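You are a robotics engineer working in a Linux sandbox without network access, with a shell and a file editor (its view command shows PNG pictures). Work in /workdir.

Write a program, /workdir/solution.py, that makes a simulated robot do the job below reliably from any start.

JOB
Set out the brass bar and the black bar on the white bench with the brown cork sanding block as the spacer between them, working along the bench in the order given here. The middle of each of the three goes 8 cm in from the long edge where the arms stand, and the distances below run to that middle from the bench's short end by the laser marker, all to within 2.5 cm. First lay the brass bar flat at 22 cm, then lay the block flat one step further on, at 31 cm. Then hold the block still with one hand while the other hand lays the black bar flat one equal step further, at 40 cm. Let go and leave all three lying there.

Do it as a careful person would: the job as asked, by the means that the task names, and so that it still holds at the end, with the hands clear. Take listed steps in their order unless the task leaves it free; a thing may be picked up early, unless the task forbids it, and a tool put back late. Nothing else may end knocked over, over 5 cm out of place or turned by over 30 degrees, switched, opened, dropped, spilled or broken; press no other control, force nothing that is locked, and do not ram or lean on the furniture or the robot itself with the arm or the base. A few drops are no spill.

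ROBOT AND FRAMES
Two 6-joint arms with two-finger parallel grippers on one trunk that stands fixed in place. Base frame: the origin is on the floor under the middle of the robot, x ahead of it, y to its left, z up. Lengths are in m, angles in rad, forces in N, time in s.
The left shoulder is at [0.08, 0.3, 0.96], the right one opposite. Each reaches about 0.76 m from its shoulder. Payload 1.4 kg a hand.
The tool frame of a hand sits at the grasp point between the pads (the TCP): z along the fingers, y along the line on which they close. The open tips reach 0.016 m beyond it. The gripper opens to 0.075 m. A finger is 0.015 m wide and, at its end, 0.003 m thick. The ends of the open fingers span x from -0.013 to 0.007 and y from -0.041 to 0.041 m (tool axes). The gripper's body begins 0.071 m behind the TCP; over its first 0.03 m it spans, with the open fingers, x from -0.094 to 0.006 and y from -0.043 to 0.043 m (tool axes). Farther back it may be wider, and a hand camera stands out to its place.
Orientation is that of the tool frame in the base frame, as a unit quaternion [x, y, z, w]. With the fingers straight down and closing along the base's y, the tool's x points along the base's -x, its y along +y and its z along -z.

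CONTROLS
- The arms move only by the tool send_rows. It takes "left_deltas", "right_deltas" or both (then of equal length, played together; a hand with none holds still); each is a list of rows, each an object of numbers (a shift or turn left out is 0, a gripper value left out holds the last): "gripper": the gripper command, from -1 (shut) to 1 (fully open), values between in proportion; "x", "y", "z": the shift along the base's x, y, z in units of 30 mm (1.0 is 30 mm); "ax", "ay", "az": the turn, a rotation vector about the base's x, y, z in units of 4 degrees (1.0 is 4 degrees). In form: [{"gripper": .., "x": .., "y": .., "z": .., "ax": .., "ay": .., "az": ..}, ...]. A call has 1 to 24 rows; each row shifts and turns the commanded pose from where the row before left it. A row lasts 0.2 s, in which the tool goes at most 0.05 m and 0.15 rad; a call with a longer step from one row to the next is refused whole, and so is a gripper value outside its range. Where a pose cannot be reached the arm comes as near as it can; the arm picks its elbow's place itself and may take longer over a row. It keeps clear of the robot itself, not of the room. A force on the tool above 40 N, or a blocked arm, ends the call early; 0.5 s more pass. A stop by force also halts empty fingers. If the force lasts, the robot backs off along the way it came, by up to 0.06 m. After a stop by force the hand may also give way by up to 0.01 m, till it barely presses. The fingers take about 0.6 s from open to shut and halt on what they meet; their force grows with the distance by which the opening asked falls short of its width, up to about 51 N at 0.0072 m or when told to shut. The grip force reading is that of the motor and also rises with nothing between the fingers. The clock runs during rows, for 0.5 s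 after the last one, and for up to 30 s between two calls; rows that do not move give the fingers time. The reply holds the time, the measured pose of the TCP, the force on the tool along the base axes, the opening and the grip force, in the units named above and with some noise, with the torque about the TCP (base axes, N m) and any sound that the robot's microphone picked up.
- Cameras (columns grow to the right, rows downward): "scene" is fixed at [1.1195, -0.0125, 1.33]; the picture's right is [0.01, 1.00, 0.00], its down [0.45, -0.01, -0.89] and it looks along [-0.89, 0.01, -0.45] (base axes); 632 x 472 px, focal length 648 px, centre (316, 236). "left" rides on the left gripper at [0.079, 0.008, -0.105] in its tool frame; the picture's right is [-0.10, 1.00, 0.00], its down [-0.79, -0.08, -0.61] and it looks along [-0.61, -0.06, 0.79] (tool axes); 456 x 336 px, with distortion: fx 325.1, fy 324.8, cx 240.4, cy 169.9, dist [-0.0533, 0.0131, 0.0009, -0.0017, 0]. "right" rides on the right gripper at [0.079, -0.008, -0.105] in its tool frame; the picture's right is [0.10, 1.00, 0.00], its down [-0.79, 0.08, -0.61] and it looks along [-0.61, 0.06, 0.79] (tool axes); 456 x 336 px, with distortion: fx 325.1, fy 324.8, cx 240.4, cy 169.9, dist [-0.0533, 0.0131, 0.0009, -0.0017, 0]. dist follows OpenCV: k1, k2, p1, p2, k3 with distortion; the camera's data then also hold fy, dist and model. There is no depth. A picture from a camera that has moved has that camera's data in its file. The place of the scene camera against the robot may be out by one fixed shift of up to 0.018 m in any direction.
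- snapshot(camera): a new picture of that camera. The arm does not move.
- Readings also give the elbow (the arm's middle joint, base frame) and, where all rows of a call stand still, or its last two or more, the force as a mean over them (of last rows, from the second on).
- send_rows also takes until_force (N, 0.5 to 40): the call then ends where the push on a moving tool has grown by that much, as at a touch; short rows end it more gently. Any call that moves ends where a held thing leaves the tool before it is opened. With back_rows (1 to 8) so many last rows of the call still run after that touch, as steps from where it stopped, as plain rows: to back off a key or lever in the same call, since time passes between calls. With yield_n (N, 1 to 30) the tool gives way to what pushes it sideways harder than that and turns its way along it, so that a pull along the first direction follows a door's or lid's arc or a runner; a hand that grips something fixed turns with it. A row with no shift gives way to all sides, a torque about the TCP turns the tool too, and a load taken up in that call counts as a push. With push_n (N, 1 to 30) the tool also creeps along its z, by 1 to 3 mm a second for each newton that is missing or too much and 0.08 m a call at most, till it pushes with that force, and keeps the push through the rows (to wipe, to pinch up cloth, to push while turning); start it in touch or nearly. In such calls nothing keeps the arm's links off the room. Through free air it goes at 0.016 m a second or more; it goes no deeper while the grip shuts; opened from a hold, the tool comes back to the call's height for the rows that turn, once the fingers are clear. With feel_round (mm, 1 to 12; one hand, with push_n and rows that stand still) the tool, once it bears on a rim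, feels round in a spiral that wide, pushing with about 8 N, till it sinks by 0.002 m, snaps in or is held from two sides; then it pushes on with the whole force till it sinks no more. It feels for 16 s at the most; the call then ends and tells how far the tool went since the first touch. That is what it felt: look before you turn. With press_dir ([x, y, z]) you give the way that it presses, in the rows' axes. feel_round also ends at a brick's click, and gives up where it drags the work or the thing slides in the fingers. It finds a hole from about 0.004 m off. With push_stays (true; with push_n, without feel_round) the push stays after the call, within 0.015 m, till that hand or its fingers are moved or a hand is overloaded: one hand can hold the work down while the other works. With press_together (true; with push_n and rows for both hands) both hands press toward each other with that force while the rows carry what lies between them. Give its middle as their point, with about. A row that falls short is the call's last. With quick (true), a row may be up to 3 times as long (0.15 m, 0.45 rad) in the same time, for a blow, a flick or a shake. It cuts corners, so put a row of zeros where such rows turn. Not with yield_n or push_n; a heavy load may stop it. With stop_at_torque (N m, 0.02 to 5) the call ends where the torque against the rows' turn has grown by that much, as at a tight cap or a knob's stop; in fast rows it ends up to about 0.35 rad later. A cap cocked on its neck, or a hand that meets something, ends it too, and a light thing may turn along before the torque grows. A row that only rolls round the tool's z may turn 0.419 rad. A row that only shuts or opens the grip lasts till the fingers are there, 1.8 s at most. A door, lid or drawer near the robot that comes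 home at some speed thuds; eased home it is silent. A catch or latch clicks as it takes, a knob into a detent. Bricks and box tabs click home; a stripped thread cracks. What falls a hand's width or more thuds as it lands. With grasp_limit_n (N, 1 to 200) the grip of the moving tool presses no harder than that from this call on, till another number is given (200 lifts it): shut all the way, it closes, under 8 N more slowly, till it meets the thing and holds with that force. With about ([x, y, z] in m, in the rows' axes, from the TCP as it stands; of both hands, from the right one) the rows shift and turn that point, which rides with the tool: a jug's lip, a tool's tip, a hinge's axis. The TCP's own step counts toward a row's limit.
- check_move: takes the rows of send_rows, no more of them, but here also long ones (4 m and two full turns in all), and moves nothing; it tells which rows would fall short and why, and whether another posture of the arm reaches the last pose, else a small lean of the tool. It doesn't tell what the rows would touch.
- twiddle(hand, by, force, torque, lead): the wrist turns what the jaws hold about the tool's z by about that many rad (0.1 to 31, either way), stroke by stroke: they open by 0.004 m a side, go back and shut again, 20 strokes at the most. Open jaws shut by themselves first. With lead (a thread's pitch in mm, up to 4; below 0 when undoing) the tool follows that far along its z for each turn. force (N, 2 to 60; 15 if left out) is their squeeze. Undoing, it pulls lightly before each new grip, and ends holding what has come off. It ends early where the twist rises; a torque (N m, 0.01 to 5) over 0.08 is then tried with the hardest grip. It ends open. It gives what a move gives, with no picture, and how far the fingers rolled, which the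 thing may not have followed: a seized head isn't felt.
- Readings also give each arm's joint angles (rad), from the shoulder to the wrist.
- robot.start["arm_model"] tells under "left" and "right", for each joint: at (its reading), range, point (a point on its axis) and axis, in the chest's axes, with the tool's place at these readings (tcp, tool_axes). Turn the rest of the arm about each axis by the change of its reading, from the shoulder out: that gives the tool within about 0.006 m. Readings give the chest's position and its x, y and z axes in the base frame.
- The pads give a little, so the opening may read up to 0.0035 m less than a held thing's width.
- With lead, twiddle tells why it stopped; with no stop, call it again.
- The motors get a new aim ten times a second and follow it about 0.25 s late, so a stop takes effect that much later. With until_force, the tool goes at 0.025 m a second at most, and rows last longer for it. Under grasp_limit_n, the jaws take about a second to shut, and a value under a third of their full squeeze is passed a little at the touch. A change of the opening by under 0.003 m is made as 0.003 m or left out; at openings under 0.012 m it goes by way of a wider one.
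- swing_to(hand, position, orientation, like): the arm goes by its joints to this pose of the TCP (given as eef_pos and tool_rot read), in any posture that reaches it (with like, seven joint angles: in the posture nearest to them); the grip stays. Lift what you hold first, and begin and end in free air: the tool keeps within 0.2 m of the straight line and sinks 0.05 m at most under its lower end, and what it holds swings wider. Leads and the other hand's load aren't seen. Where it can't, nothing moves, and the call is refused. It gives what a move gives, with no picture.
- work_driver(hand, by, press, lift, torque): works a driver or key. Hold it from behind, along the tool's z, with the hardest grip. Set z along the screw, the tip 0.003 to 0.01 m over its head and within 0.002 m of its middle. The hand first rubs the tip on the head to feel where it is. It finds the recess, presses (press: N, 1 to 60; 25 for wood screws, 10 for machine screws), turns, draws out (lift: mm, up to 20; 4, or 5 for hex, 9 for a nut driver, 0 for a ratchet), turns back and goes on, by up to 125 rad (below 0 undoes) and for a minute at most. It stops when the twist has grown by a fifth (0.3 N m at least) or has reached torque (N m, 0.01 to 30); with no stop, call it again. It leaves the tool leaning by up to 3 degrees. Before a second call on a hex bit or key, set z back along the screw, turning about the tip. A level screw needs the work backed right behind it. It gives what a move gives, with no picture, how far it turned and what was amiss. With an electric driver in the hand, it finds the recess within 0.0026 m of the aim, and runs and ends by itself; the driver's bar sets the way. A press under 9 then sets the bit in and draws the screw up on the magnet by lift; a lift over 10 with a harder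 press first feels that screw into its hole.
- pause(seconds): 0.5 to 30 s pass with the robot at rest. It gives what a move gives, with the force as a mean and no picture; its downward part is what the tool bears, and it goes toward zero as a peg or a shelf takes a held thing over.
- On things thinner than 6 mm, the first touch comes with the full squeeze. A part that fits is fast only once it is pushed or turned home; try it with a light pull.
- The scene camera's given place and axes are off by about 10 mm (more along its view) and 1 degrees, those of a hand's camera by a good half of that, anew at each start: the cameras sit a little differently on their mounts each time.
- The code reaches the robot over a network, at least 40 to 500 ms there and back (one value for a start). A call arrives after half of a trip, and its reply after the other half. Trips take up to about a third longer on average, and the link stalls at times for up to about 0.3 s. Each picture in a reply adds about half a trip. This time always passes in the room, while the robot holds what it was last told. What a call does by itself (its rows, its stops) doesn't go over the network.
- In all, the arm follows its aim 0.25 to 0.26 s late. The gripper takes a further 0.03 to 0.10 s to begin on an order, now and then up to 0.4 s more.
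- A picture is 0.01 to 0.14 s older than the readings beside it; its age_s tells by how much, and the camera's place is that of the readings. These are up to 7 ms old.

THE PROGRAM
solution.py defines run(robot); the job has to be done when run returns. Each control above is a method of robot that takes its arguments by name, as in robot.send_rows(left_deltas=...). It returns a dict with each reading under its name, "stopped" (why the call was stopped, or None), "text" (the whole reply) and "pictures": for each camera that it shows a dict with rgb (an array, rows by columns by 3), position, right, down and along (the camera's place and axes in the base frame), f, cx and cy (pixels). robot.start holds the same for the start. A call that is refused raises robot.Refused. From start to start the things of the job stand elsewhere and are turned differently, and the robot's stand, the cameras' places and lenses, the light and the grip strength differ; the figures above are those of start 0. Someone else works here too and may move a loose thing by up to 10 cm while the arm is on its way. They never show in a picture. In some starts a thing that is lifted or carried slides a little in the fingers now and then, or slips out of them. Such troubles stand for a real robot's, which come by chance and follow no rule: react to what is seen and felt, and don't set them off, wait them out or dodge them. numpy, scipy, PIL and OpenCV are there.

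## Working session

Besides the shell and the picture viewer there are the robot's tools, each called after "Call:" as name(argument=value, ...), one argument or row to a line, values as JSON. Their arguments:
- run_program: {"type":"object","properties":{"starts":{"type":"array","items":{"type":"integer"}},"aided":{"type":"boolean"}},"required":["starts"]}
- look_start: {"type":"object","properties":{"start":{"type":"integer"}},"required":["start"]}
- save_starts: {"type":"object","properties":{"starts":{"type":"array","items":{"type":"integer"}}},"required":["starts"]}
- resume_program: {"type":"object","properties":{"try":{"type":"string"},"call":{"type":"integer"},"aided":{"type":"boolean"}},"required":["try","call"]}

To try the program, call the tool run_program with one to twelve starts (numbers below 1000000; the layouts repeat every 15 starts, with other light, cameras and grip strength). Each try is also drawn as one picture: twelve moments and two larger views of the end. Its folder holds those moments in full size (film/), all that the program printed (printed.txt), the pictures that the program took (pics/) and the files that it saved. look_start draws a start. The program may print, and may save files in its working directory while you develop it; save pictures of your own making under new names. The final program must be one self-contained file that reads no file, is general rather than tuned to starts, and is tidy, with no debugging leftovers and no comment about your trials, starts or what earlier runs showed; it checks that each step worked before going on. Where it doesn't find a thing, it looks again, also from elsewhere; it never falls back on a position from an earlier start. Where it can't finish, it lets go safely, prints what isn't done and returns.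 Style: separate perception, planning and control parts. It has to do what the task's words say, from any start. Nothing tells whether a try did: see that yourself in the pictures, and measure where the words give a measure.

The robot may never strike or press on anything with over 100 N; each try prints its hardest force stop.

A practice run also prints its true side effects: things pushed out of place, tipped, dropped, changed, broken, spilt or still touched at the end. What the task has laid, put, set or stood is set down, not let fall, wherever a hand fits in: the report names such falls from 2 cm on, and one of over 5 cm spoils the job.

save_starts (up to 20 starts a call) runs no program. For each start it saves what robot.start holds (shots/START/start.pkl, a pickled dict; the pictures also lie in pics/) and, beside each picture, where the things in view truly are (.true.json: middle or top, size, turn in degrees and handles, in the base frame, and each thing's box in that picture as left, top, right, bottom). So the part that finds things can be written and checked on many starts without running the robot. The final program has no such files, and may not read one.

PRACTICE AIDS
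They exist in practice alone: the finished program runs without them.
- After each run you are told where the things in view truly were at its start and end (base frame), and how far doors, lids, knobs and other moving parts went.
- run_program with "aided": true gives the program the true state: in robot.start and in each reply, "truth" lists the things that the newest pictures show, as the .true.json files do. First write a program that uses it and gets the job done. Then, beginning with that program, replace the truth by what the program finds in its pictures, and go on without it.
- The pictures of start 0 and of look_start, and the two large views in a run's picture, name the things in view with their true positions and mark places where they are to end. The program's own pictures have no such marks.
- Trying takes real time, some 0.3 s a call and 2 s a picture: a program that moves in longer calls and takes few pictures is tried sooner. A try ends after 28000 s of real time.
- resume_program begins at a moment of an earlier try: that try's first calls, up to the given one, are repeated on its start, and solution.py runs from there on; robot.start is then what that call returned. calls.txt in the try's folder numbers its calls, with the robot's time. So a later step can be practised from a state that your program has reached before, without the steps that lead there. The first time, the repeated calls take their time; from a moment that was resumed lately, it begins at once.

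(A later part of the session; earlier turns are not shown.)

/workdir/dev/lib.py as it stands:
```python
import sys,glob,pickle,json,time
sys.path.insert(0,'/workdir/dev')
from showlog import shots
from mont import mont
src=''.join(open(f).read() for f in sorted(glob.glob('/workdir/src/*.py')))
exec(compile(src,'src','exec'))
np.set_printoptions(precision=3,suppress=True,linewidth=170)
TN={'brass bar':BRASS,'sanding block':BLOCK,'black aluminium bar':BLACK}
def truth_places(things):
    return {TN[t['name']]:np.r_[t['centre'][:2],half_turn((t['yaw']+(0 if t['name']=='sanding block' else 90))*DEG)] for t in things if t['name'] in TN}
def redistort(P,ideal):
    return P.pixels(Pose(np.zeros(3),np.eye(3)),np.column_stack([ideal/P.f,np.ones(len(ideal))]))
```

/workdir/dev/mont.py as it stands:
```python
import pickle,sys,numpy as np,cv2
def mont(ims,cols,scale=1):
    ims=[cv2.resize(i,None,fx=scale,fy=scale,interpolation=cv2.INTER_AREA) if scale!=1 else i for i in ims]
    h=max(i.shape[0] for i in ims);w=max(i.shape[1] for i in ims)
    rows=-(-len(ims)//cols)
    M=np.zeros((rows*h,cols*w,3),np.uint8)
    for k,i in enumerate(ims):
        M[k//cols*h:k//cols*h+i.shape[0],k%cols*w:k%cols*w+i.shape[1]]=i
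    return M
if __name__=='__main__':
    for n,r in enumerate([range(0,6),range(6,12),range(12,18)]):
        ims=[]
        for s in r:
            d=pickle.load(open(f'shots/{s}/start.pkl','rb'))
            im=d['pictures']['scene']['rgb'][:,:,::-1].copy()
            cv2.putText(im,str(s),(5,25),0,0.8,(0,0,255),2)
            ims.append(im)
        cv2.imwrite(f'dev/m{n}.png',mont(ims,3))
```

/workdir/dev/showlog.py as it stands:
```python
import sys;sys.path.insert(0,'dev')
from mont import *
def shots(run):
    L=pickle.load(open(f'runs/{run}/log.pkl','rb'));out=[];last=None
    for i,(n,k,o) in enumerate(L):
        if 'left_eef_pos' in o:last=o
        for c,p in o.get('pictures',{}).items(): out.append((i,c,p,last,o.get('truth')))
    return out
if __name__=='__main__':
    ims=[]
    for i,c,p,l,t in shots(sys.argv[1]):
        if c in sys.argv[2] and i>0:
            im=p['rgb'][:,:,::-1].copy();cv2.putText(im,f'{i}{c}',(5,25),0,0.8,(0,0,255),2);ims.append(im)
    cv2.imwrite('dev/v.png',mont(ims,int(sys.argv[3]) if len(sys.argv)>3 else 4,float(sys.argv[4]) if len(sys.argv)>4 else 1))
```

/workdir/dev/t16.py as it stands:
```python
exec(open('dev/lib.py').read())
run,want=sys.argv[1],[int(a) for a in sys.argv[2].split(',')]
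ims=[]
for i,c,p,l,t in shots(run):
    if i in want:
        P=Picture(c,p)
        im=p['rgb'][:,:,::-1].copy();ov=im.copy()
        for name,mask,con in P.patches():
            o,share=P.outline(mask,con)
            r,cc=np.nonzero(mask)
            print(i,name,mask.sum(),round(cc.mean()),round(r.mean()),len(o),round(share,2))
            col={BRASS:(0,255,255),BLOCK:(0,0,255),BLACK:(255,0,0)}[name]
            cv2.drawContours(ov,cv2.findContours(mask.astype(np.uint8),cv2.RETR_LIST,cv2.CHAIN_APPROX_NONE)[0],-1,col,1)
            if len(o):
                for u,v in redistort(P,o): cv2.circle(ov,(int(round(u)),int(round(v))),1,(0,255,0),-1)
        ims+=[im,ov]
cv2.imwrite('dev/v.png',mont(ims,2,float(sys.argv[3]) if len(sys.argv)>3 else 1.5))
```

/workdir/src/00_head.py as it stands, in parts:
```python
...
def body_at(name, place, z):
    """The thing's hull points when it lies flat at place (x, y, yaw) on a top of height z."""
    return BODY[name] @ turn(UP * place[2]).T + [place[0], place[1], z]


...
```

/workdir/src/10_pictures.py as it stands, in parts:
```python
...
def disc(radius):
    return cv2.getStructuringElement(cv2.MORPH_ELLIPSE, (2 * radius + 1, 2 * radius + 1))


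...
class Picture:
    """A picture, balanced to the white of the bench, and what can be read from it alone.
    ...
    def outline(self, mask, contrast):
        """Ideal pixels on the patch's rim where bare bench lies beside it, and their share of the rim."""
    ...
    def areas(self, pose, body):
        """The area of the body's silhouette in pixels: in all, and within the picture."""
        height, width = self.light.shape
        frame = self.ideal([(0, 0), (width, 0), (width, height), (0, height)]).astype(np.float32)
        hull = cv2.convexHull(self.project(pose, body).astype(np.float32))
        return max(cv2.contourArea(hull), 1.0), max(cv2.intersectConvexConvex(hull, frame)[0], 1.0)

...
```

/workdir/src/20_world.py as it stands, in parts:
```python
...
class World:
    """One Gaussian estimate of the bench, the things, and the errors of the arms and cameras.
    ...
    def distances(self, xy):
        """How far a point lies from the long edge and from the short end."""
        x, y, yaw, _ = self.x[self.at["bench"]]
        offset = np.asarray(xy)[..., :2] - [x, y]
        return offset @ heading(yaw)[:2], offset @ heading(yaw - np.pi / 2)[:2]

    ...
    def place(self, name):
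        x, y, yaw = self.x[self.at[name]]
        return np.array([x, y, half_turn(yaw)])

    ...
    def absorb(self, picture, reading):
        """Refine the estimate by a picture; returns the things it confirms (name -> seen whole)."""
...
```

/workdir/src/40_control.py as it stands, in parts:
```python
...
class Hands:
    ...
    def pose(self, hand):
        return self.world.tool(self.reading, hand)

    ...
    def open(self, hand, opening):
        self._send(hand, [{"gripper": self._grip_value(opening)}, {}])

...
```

```bash
cd /workdir && export OMP_NUM_THREADS=1 OPENBLAS_NUM_THREADS=1 && python3 dev/t16.py 014_start7 20,18,123 1.0 | grep black
```

```text
18 black bar 61 346 60 37 0.92
18 black bar 50 346 59 35 0.95
20 black bar 1176 195 9 46 0.58
20 black bar 5719 386 97 63 0.83
20 black bar 288 86 319 61 1.0
20 black bar 1749 76 358 44 0.61
20 black bar 155 6 390 10 0.18
20 black bar 410 432 440 38 0.5
20 black bar 1099 195 9 41 0.56
20 black bar 5450 386 97 64 0.84
20 black bar 242 87 319 57 1.0
20 black bar 57 4 392 6 0.15
20 black bar 47 17 391 3 0.1
20 black bar 61 25 393 7 0.13
123 black bar 44 249 65 19 1.0
123 black bar 141 322 85 92 0.88
123 black bar 66 3 181 23 0.49
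```

View /workdir/dev/v.png

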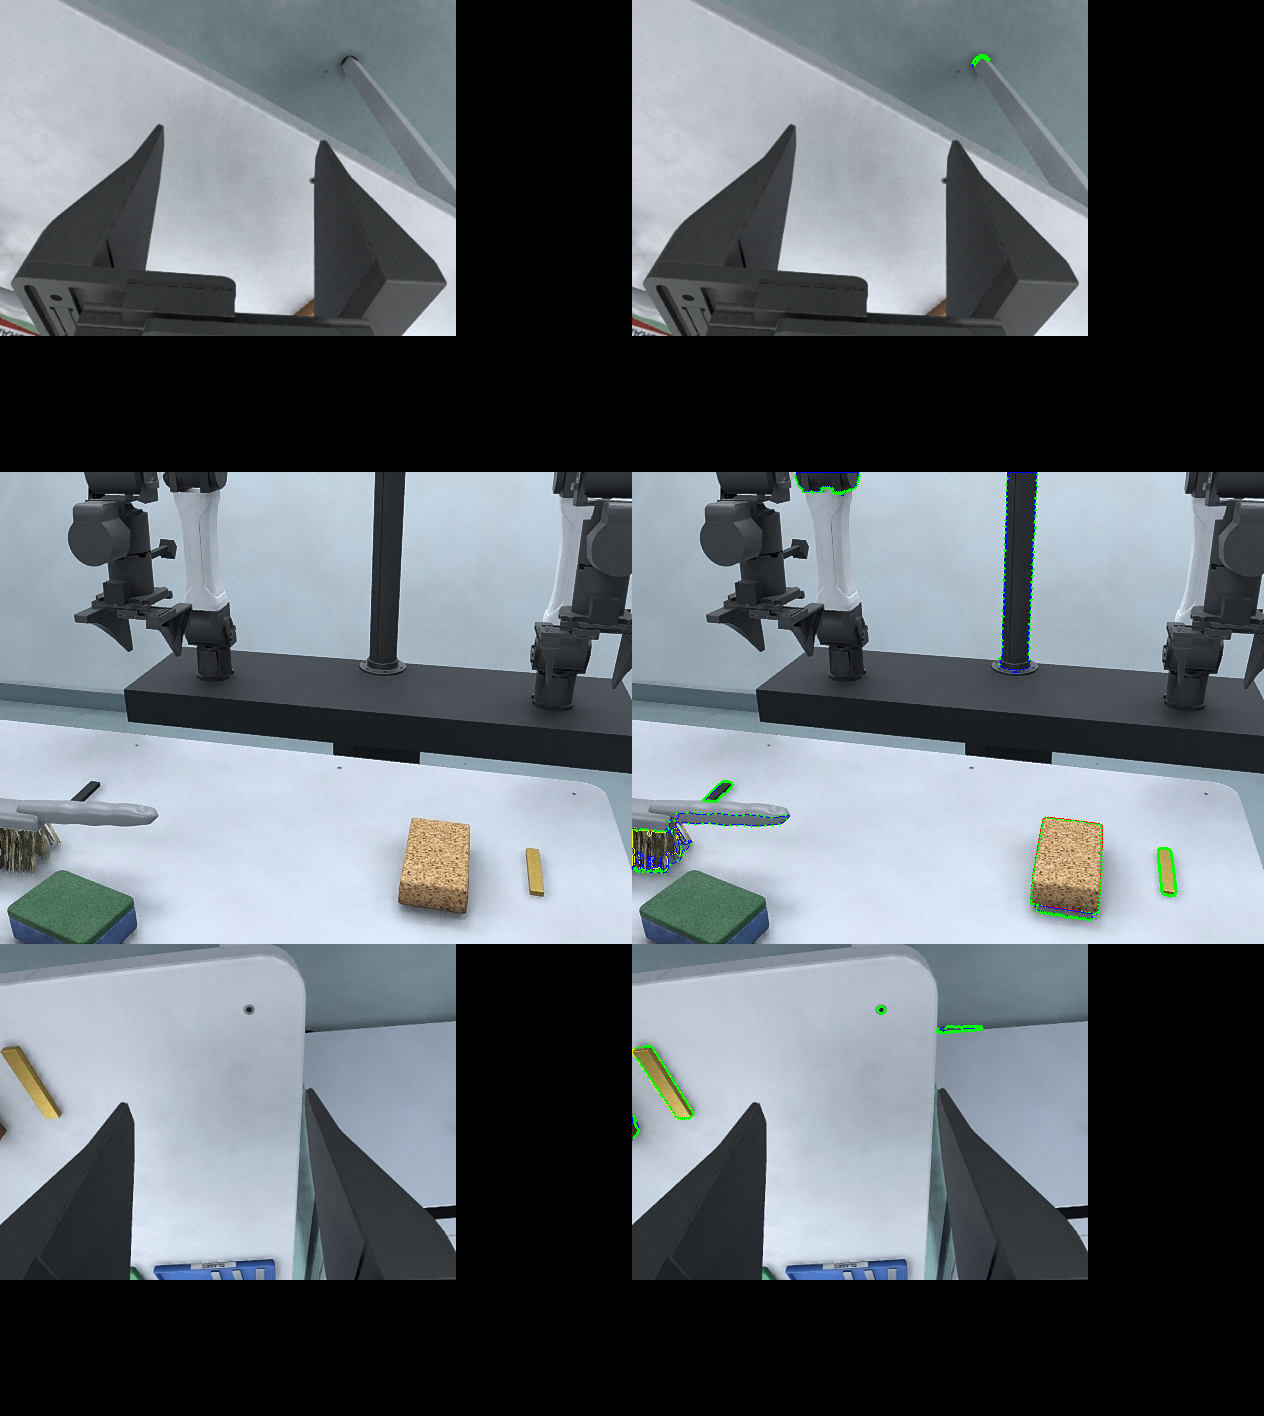

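```bash
cd /workdir && export OMP_NUM_THREADS=1 OPENBLAS_NUM_THREADS=1 && nproc && cat > dev/t17.py <<'E'
# collect all successful patch fits with features
exec(open('dev/lib.py').read())
from multiprocessing import Pool
def one(run):
    L=pickle.load(open(f'runs/{run}/log.pkl','rb'));W=World(L[0][2]);rows=[];T={};cur={}
    f0=fit_patch
    def fp(picture,pose,z,name,mask,contrast,believed,could_lie):
        s=f0(picture,pose,z,name,mask,contrast,believed,could_lie)
        if s:
            o,share=picture.outline(mask,contrast)
            ring=(cv2.dilate(mask.astype(np.uint8),disc(3))>0)&~mask
            ring2=(cv2.dilate(mask.astype(np.uint8),disc(5))>0)&~(cv2.dilate(mask.astype(np.uint8),disc(2))>0)
            area,inv=picture.areas(pose,body_at(name,s.place,z))
            rows.append(dict(run=run,i=cur['i'],cam=picture.camera,name=name,place=s.place,whole=s.whole,misfit=s.misfit,share=share,area=mask.sum(),fill=mask.sum()/inv,inview=inv/area,
              dark=np.median(picture.light[mask]),ring=np.median(picture.light[ring2]),ring25=np.percentile(picture.light[ring2],25),warm=picture.warm[ring].mean(),dist=np.linalg.norm(pose.p-[*s.place[:2],z]),
              err=np.linalg.norm(s.place[:2]-T[name][:2]) if name in T else -1,fe=W.distances(s.place),uv=np.array(np.nonzero(mask)).mean(axis=1)[::-1],warmth=np.median(picture.warmth[mask])))
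        return s
    globals()['fit_patch']=fp
    T.update(truth_places(L[0][2].get('truth',[])))
    for i,c,p,l,t in shots(run):
        if i==0:continue
        cur['i']=i
        for j in range(i+1):T.update(truth_places(L[j][2].get('truth',[])))
        W.absorb(Picture(c,p),l)
    globals()['fit_patch']=f0
    return rows
if __name__=='__main__':
    with Pool(4) as p: rows=sum(p.map(one,sys.argv[1:]),[])
    pickle.dump(rows,open('dev/sight.pkl','wb'))
    print(len(rows))
E
time python3 dev/t17.py $(cd runs; ls -d 013_* 014_* 008_start{0,5,6,12,13} 007_*)
cat > dev/t18.py <<'E'
import pickle,numpy as np
np.set_printoptions(precision=2,suppress=True,linewidth=200)
rows=pickle.load(open('dev/sight.pkl','rb'))
for name in ('black bar','brass bar','cork block'):
  for good in (True,False):
    for whole in (True,False):
      R=[r for r in rows if r['name']==name and (0<=r['err']<0.05)==good and r['whole']==whole]
      print(name,'TRUE' if good else 'FALSE','whole' if whole else 'part',len(R))
      if R:
        for k in ('share','fill','inview','area','dark','ring','ring25','warm','dist','misfit','warmth'):
            print('    ',k,np.percentile([r[k] for r in R],[0,2,10,50,90,98,100]))
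E
python3 dev/t18.py
```

```text
1
1893
black bar TRUE whole 543
     share [0.85 0.9  1.   1.   1.   1.   1.  ]
     fill [0.75 0.78 0.8  0.94 1.03 1.14 1.4 ]
     inview [0.95 1.   1.   1.   1.   1.   1.  ]
     area [ 266.    309.56  348.2   508.   1913.8  2466.44 3005.  ]
     dark [0.11 0.14 0.16 0.23 0.32 0.35 0.5 ]
     ring [0.61 0.64 0.67 0.92 0.99 1.   1.02]
     ring25 [0.56 0.59 0.62 0.86 0.93 0.94 0.96]
     warm [0. 0. 0. 0. 0. 0. 0.]
     dist [0.15 0.16 0.22 0.74 0.89 0.95 0.95]
     misfit [0.05 0.08 0.12 0.17 0.26 0.33 0.64]
     warmth [-0.09 -0.08 -0.07 -0.04 -0.01  0.01  0.03]
black bar TRUE part 82
     share [0.48 0.51 0.59 0.74 0.96 1.   1.  ]
     fill [0.42 0.5  0.57 0.76 0.92 1.01 1.05]
     inview [0.11 0.12 0.14 1.   1.   1.   1.  ]
     area [  42.     55.1   138.    468.5  1632.9  2810.62 3729.  ]
     dark [0.17 0.18 0.2  0.25 0.32 0.46 0.49]
     ring [0.5  0.54 0.59 0.88 0.95 0.97 0.98]
     ring25 [0.35 0.38 0.46 0.81 0.89 0.91 0.92]
     warm [0.   0.   0.   0.   0.   0.31 0.32]
     dist [0.13 0.14 0.16 0.34 0.86 0.9  0.9 ]
     misfit [0.07 0.07 0.09 0.16 0.23 0.39 0.66]
     warmth [-0.08 -0.07 -0.06 -0.02 -0.01  0.    0.01]
black bar FALSE whole 1
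     share [0.93 0.93 0.93 0.93 0.93 0.93 0.93]
     fill [0.78 0.78 0.78 0.78 0.78 0.78 0.78]
     inview [1. 1. 1. 1. 1. 1. 1.]
     area [764. 764. 764. 764. 764. 764. 764.]
     dark [0.3 0.3 0.3 0.3 0.3 0.3 0.3]
     ring [0.52 0.52 0.52 0.52 0.52 0.52 0.52]
     ring25 [0.46 0.46 0.46 0.46 0.46 0.46 0.46]
     warm [0. 0. 0. 0. 0. 0. 0.]
     dist [0.29 0.29 0.29 0.29 0.29 0.29 0.29]
     misfit [0.48 0.48 0.48 0.48 0.48 0.48 0.48]
     warmth [-0.1 -0.1 -0.1 -0.1 -0.1 -0.1 -0.1]
black bar FALSE part 188
     share [0.31 0.32 0.35 0.51 0.74 0.84 0.97]
     fill [0.21 0.3  0.35 0.49 0.81 1.24 2.17]
     inview [0.06 0.14 0.35 1.   1.   1.   1.  ]
     area [  41.     60.96   86.    231.    514.3   939.38 1358.  ]
     dark [0.08 0.09 0.16 0.31 0.44 0.5  0.51]
     ring [0.26 0.36 0.44 0.56 0.87 0.93 1.  ]
     ring25 [0.16 0.21 0.33 0.41 0.74 0.86 0.9 ]
     warm [0.   0.   0.   0.   0.5  0.59 0.65]
     dist [0.21 0.28 0.47 0.64 0.73 0.94 1.  ]
     misfit [0.09 0.09 0.17 0.62 1.03 1.16 1.19]
     warmth [-0.17 -0.17 -0.12 -0.05  0.15  0.17  0.18]
brass bar TRUE whole 381
     share [0.85 0.86 0.92 1.   1.   1.   1.  ]
     fill [0.87 0.91 0.97 1.09 1.16 1.21 1.29]
     inview [0.82 0.96 1.   1.   1.   1.   1.  ]
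     area [ 234.   294.   412.   739.  2248.  3355.8 4235. ]
     dark [0.39 0.41 0.44 0.64 0.83 0.95 0.99]
     ring [0.63 0.66 0.71 0.85 0.99 1.02 1.08]
     ring25 [0.51 0.55 0.59 0.78 0.91 0.98 1.02]
     warm [0.   0.   0.   0.   0.   0.   0.07]
     dist [0.15 0.16 0.21 0.37 0.84 0.97 1.1 ]
     misfit [0.05 0.08 0.1  0.18 0.34 0.54 0.63]
     warmth [0.18 0.37 0.44 0.5  0.55 0.56 0.57]
brass bar TRUE part 115
     share [0.38 0.45 0.53 0.69 0.83 0.85 0.87]
     fill [0.3  0.41 0.67 0.9  1.1  1.16 2.57]
     inview [0.05 0.12 0.24 1.   1.   1.   1.  ]
     area [  97.    139.28  205.8   631.   2397.2  3755.32 4357.  ]
     dark [0.39 0.4  0.42 0.5  0.74 0.91 0.97]
     ring [0.64 0.67 0.73 0.88 0.98 1.01 1.07]
     ring25 [0.18 0.23 0.35 0.75 0.88 0.94 0.99]
     warm [0.   0.   0.   0.   0.32 0.48 0.5 ]
     dist [0.14 0.14 0.16 0.38 1.03 1.11 1.11]
     misfit [0.06 0.06 0.08 0.15 0.42 0.47 0.58]
     warmth [0.34 0.35 0.38 0.5  0.56 0.56 0.57]
brass bar FALSE whole 0
brass bar FALSE part 29
     share [0.31 0.32 0.33 0.37 0.48 0.54 0.56]
     fill [0.23 0.28 0.46 1.23 1.66 2.65 2.7 ]
     inview [0.31 0.32 0.58 0.95 1.   1.   1.  ]
     area [  57.     79.96  135.4   701.   1160.4  1176.88 1178.  ]
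     dark [0.21 0.27 0.36 0.45 0.54 0.77 0.85]
     ring [0.24 0.37 0.48 0.51 0.75 0.88 0.94]
     ring25 [0.22 0.32 0.46 0.5  0.53 0.7  0.75]
     warm [0.   0.   0.   0.01 0.01 0.22 0.46]
     dist [0.45 0.48 0.52 0.58 0.72 0.73 0.73]
     misfit [0.16 0.16 0.29 0.42 0.79 0.95 1.  ]
     warmth [0.19 0.2  0.23 0.25 0.27 0.28 0.29]
cork block TRUE whole 345
     share [0.6  0.62 0.68 0.87 1.   1.   1.  ]
     fill [0.82 0.88 0.96 1.04 1.07 1.1  1.33]
     inview [0.85 0.91 0.99 1.   1.   1.   1.  ]
     area [ 2471.    2664.64  3308.    5931.   13025.2  16133.52 19539.  ]
     dark [0.48 0.52 0.55 0.63 0.71 0.75 0.8 ]
     ring [0.56 0.58 0.63 0.78 0.94 0.96 0.98]
     ring25 [0.12 0.13 0.4  0.57 0.74 0.79 0.84]
     warm [0.   0.   0.   0.   0.01 0.17 0.2 ]
     dist [0.2  0.24 0.25 0.66 0.89 1.01 1.01]
     misfit [0.06 0.07 0.09 0.12 0.2  0.34 0.58]
     warmth [0.42 0.43 0.44 0.45 0.45 0.46 0.47]
cork block TRUE part 207
     share [0.3  0.38 0.43 0.57 0.68 0.73 0.76]
     fill [0.31 0.35 0.5  0.93 0.98 1.04 1.08]
     inview [0.01 0.04 0.31 0.82 1.   1.   1.  ]
     area [  468.    1046.28  1958.8  12248.   20536.6  45090.08 47588.  ]
     dark [0.34 0.36 0.48 0.62 0.71 0.74 0.77]
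     ring [0.27 0.31 0.56 0.7  0.87 0.92 0.99]
     ring25 [0.16 0.17 0.25 0.45 0.75 0.84 0.87]
     warm [0.   0.   0.   0.   0.01 0.12 0.33]
     dist [0.12 0.12 0.16 0.24 0.46 0.88 0.99]
     misfit [0.03 0.04 0.05 0.09 0.2  0.28 0.41]
     warmth [0.42 0.43 0.44 0.45 0.46 0.47 0.47]
cork block FALSE whole 0
cork block FALSE part 2
     share [0.37 0.37 0.38 0.41 0.45 0.45 0.45]
     fill [0.86 0.86 0.86 0.87 0.88 0.88 0.88]
     inview [0.03 0.03 0.04 0.06 0.08 0.08 0.08]
     area [ 404.    468.14  724.7  2007.5  3290.3  3546.86 3611.  ]
     dark [0.5  0.5  0.51 0.56 0.61 0.62 0.62]
     ring [0.93 0.94 0.94 0.96 0.98 0.98 0.99]
     ring25 [0.28 0.29 0.34 0.57 0.81 0.86 0.87]
     warm [0.   0.   0.   0.01 0.02 0.02 0.02]
     dist [0.16 0.17 0.19 0.3  0.42 0.44 0.45]
     misfit [0.4  0.41 0.46 0.7  0.95 0.99 1.01]
     warmth [0.47 0.47 0.47 0.48 0.49 0.49 0.49]
real	1m56.448s
user	3m38.972s
sys	0m4.879s
```

```bash
cd /workdir && cat > dev/t19.py <<'E'
import pickle,numpy as np
np.set_printoptions(precision=2,suppress=True,linewidth=200)
rows=pickle.load(open('dev/sight.pkl','rb'))
for ring,mis,share in ((0.58,0.7,0.5),(0.6,0.65,0.55),(0.6,0.5,0.55)):
  print(ring,mis,share)
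  for name in ('black bar','brass bar','cork block'):
    out=[]
    for good in (True,False):
      for whole in (True,False):
        R=[r for r in rows if r['name']==name and (0<=r['err']<0.05)==good and r['whole']==whole]
        K=[r for r in R if r['ring']>ring and r['misfit']<mis and r['share']>share]
        out.append(f"{'T' if good else 'F'}{'w' if whole else 'p'} {len(K)}/{len(R)}")
    print('  ',name,*out)
for r in rows:
    if not 0<=r['err']<0.05 and (r['whole'] or r['ring']>0.58 and r['misfit']<0.7 and r['share']>0.5):
        print(r['run'],r['i'],r['cam'],r['name'],r['whole'],np.array(r['fe']),r['uv'].round(),*[f"{k} {r[k]:.2f}" for k in ('err','share','fill','inview','area','dark','ring','ring25','warm','dist','misfit')])
E
python3 dev/t19.py
```

```text
0.58 0.7 0.5
   black bar Tw 543/543 Tp 75/82 Fw 0/1 Fp 22/188
   brass bar Tw 381/381 Tp 109/115 Fw 0/0 Fp 1/29
   cork block Tw 343/345 Tp 136/207 Fw 0/0 Fp 0/2
0.6 0.65 0.55
   black bar Tw 543/543 Tp 69/82 Fw 0/1 Fp 6/188
   brass bar Tw 381/381 Tp 99/115 Fw 0/0 Fp 0/29
   cork block Tw 328/345 Tp 105/207 Fw 0/0 Fp 0/2
0.6 0.5 0.55
   black bar Tw 542/543 Tp 68/82 Fw 0/1 Fp 2/188
   brass bar Tw 370/381 Tp 99/115 Fw 0/0 Fp 0/29
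   cork block Tw 322/345 Tp 105/207 Fw 0/0 Fp 0/2
007_start5 82 left black bar False [0.34 0.63] [  4. 226.] err 0.30 share 0.53 fill 0.77 inview 0.58 area 132.00 dark 0.51 ring 0.86 ring25 0.80 warm 0.00 dist 0.51 misfit 0.60
008_start0 23 scene black bar False [0.28 0.19] [435. 410.] err 0.25 share 0.51 fill 0.37 inview 1.00 area 339.00 dark 0.45 ring 0.66 ring25 0.38 warm 0.46 dist 0.68 misfit 0.42
008_start0 23 scene black bar False [0.3  0.54] [ 68. 427.] err 0.16 share 0.51 fill 0.38 inview 1.00 area 374.00 dark 0.41 ring 0.73 ring25 0.40 warm 0.00 dist 0.70 misfit 0.44
008_start0 46 scene black bar False [0.32 0.54] [ 68. 427.] err 0.18 share 0.51 fill 0.35 inview 1.00 area 370.00 dark 0.41 ring 0.72 ring25 0.40 warm 0.00 dist 0.69 misfit 0.42
008_start0 72 scene black bar False [0.32 0.54] [ 68. 427.] err 0.17 share 0.51 fill 0.35 inview 1.00 area 368.00 dark 0.40 ring 0.71 ring25 0.40 warm 0.00 dist 0.69 misfit 0.39
008_start12 16 right black bar False [0.39 0.86] [ 23. 326.] err 0.34 share 0.75 fill 0.73 inview 0.89 area 212.00 dark 0.16 ring 0.60 ring25 0.60 warm 0.00 dist 0.63 misfit 0.55
008_start12 16 right black bar False [0.38 0.86] [ 23. 326.] err 0.34 share 0.76 fill 0.58 inview 0.92 area 178.00 dark 0.15 ring 0.60 ring25 0.59 warm 0.00 dist 0.63 misfit 0.63
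008_start5 93 left black bar False [ 0.29 -0.  ] [452.  93.] err 0.51 share 0.55 fill 0.53 inview 0.15 area 73.00 dark 0.11 ring 0.81 ring25 0.75 warm 0.00 dist 0.37 misfit 0.09
008_start5 114 scene black bar False [-0.   0.4] [258. 286.] err 0.18 share 0.53 fill 0.58 inview 1.00 area 198.00 dark 0.40 ring 0.68 ring25 0.42 warm 0.16 dist 0.93 misfit 0.56
008_start5 157 scene black bar False [-0.   0.4] [258. 286.] err 0.09 share 0.55 fill 0.55 inview 1.00 area 188.00 dark 0.40 ring 0.68 ring25 0.42 warm 0.15 dist 0.93 misfit 0.51
008_start6 5 left black bar True [ 0.08 -0.  ] [275. 182.] err 0.57 share 0.93 fill 0.78 inview 1.00 area 764.00 dark 0.30 ring 0.52 ring25 0.46 warm 0.00 dist 0.29 misfit 0.48
013_start0 23 scene black bar False [0.28 0.19] [435. 410.] err 0.25 share 0.51 fill 0.37 inview 1.00 area 339.00 dark 0.45 ring 0.66 ring25 0.38 warm 0.46 dist 0.68 misfit 0.44
013_start0 23 scene black bar False [0.33 0.53] [ 68. 427.] err 0.17 share 0.51 fill 0.35 inview 1.00 area 373.00 dark 0.41 ring 0.73 ring25 0.40 warm 0.00 dist 0.68 misfit 0.23
013_start0 49 scene black bar False [0.33 0.53] [ 68. 427.] err 0.17 share 0.52 fill 0.35 inview 1.00 area 368.00 dark 0.42 ring 0.74 ring25 0.41 warm 0.00 dist 0.68 misfit 0.20
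013_start0 78 scene black bar False [0.33 0.53] [ 68. 427.] err 0.17 share 0.51 fill 0.33 inview 1.00 area 350.00 dark 0.40 ring 0.68 ring25 0.39 warm 0.00 dist 0.68 misfit 0.21
013_start12 16 right black bar False [0.38 0.84] [ 24. 326.] err 0.33 share 0.76 fill 0.74 inview 0.85 area 219.00 dark 0.16 ring 0.61 ring25 0.60 warm 0.00 dist 0.61 misfit 0.50
013_start12 16 right black bar False [0.38 0.84] [ 23. 326.] err 0.33 share 0.76 fill 0.58 inview 0.89 area 181.00 dark 0.15 ring 0.61 ring25 0.60 warm 0.00 dist 0.61 misfit 0.66
013_start12 95 left black bar False [0.36 0.65] [  5. 172.] err 0.18 share 0.51 fill 0.33 inview 0.81 area 50.00 dark 0.38 ring 0.60 ring25 0.48 warm 0.28 dist 0.54 misfit 0.65
013_start12 130 left black bar False [0.14 0.54] [  3. 105.] err 0.08 share 0.56 fill 1.17 inview 0.06 area 112.00 dark 0.30 ring 0.95 ring25 0.90 warm 0.00 dist 0.35 misfit 0.26
013_start12 130 left black bar False [0.32 0.  ] [441. 203.] err 0.53 share 0.84 fill 0.81 inview 1.00 area 288.00 dark 0.13 ring 0.89 ring25 0.87 warm 0.00 dist 0.55 misfit 0.63
013_start12 130 left black bar False [0.14 0.53] [  3. 104.] err 0.08 share 0.58 fill 0.70 inview 0.07 area 79.00 dark 0.23 ring 0.92 ring25 0.85 warm 0.00 dist 0.35 misfit 0.23
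013_start12 130 left black bar False [0.32 0.  ] [442. 203.] err 0.54 share 0.84 fill 0.67 inview 1.00 area 240.00 dark 0.11 ring 0.88 ring25 0.86 warm 0.00 dist 0.55 misfit 0.59
014_start10 20 scene brass bar False [0.31 0.61] [315. 461.] err 0.52 share 0.52 fill 0.31 inview 0.31 area 105.00 dark 0.71 ring 0.94 ring25 0.63 warm 0.02 dist 0.60 misfit 0.16
014_start3 77 right black bar False [0.44 0.88] [ 36. 186.] err 0.38 share 0.51 fill 0.37 inview 1.00 area 124.00 dark 0.41 ring 0.84 ring25 0.73 warm 0.25 dist 0.53 misfit 0.23
```

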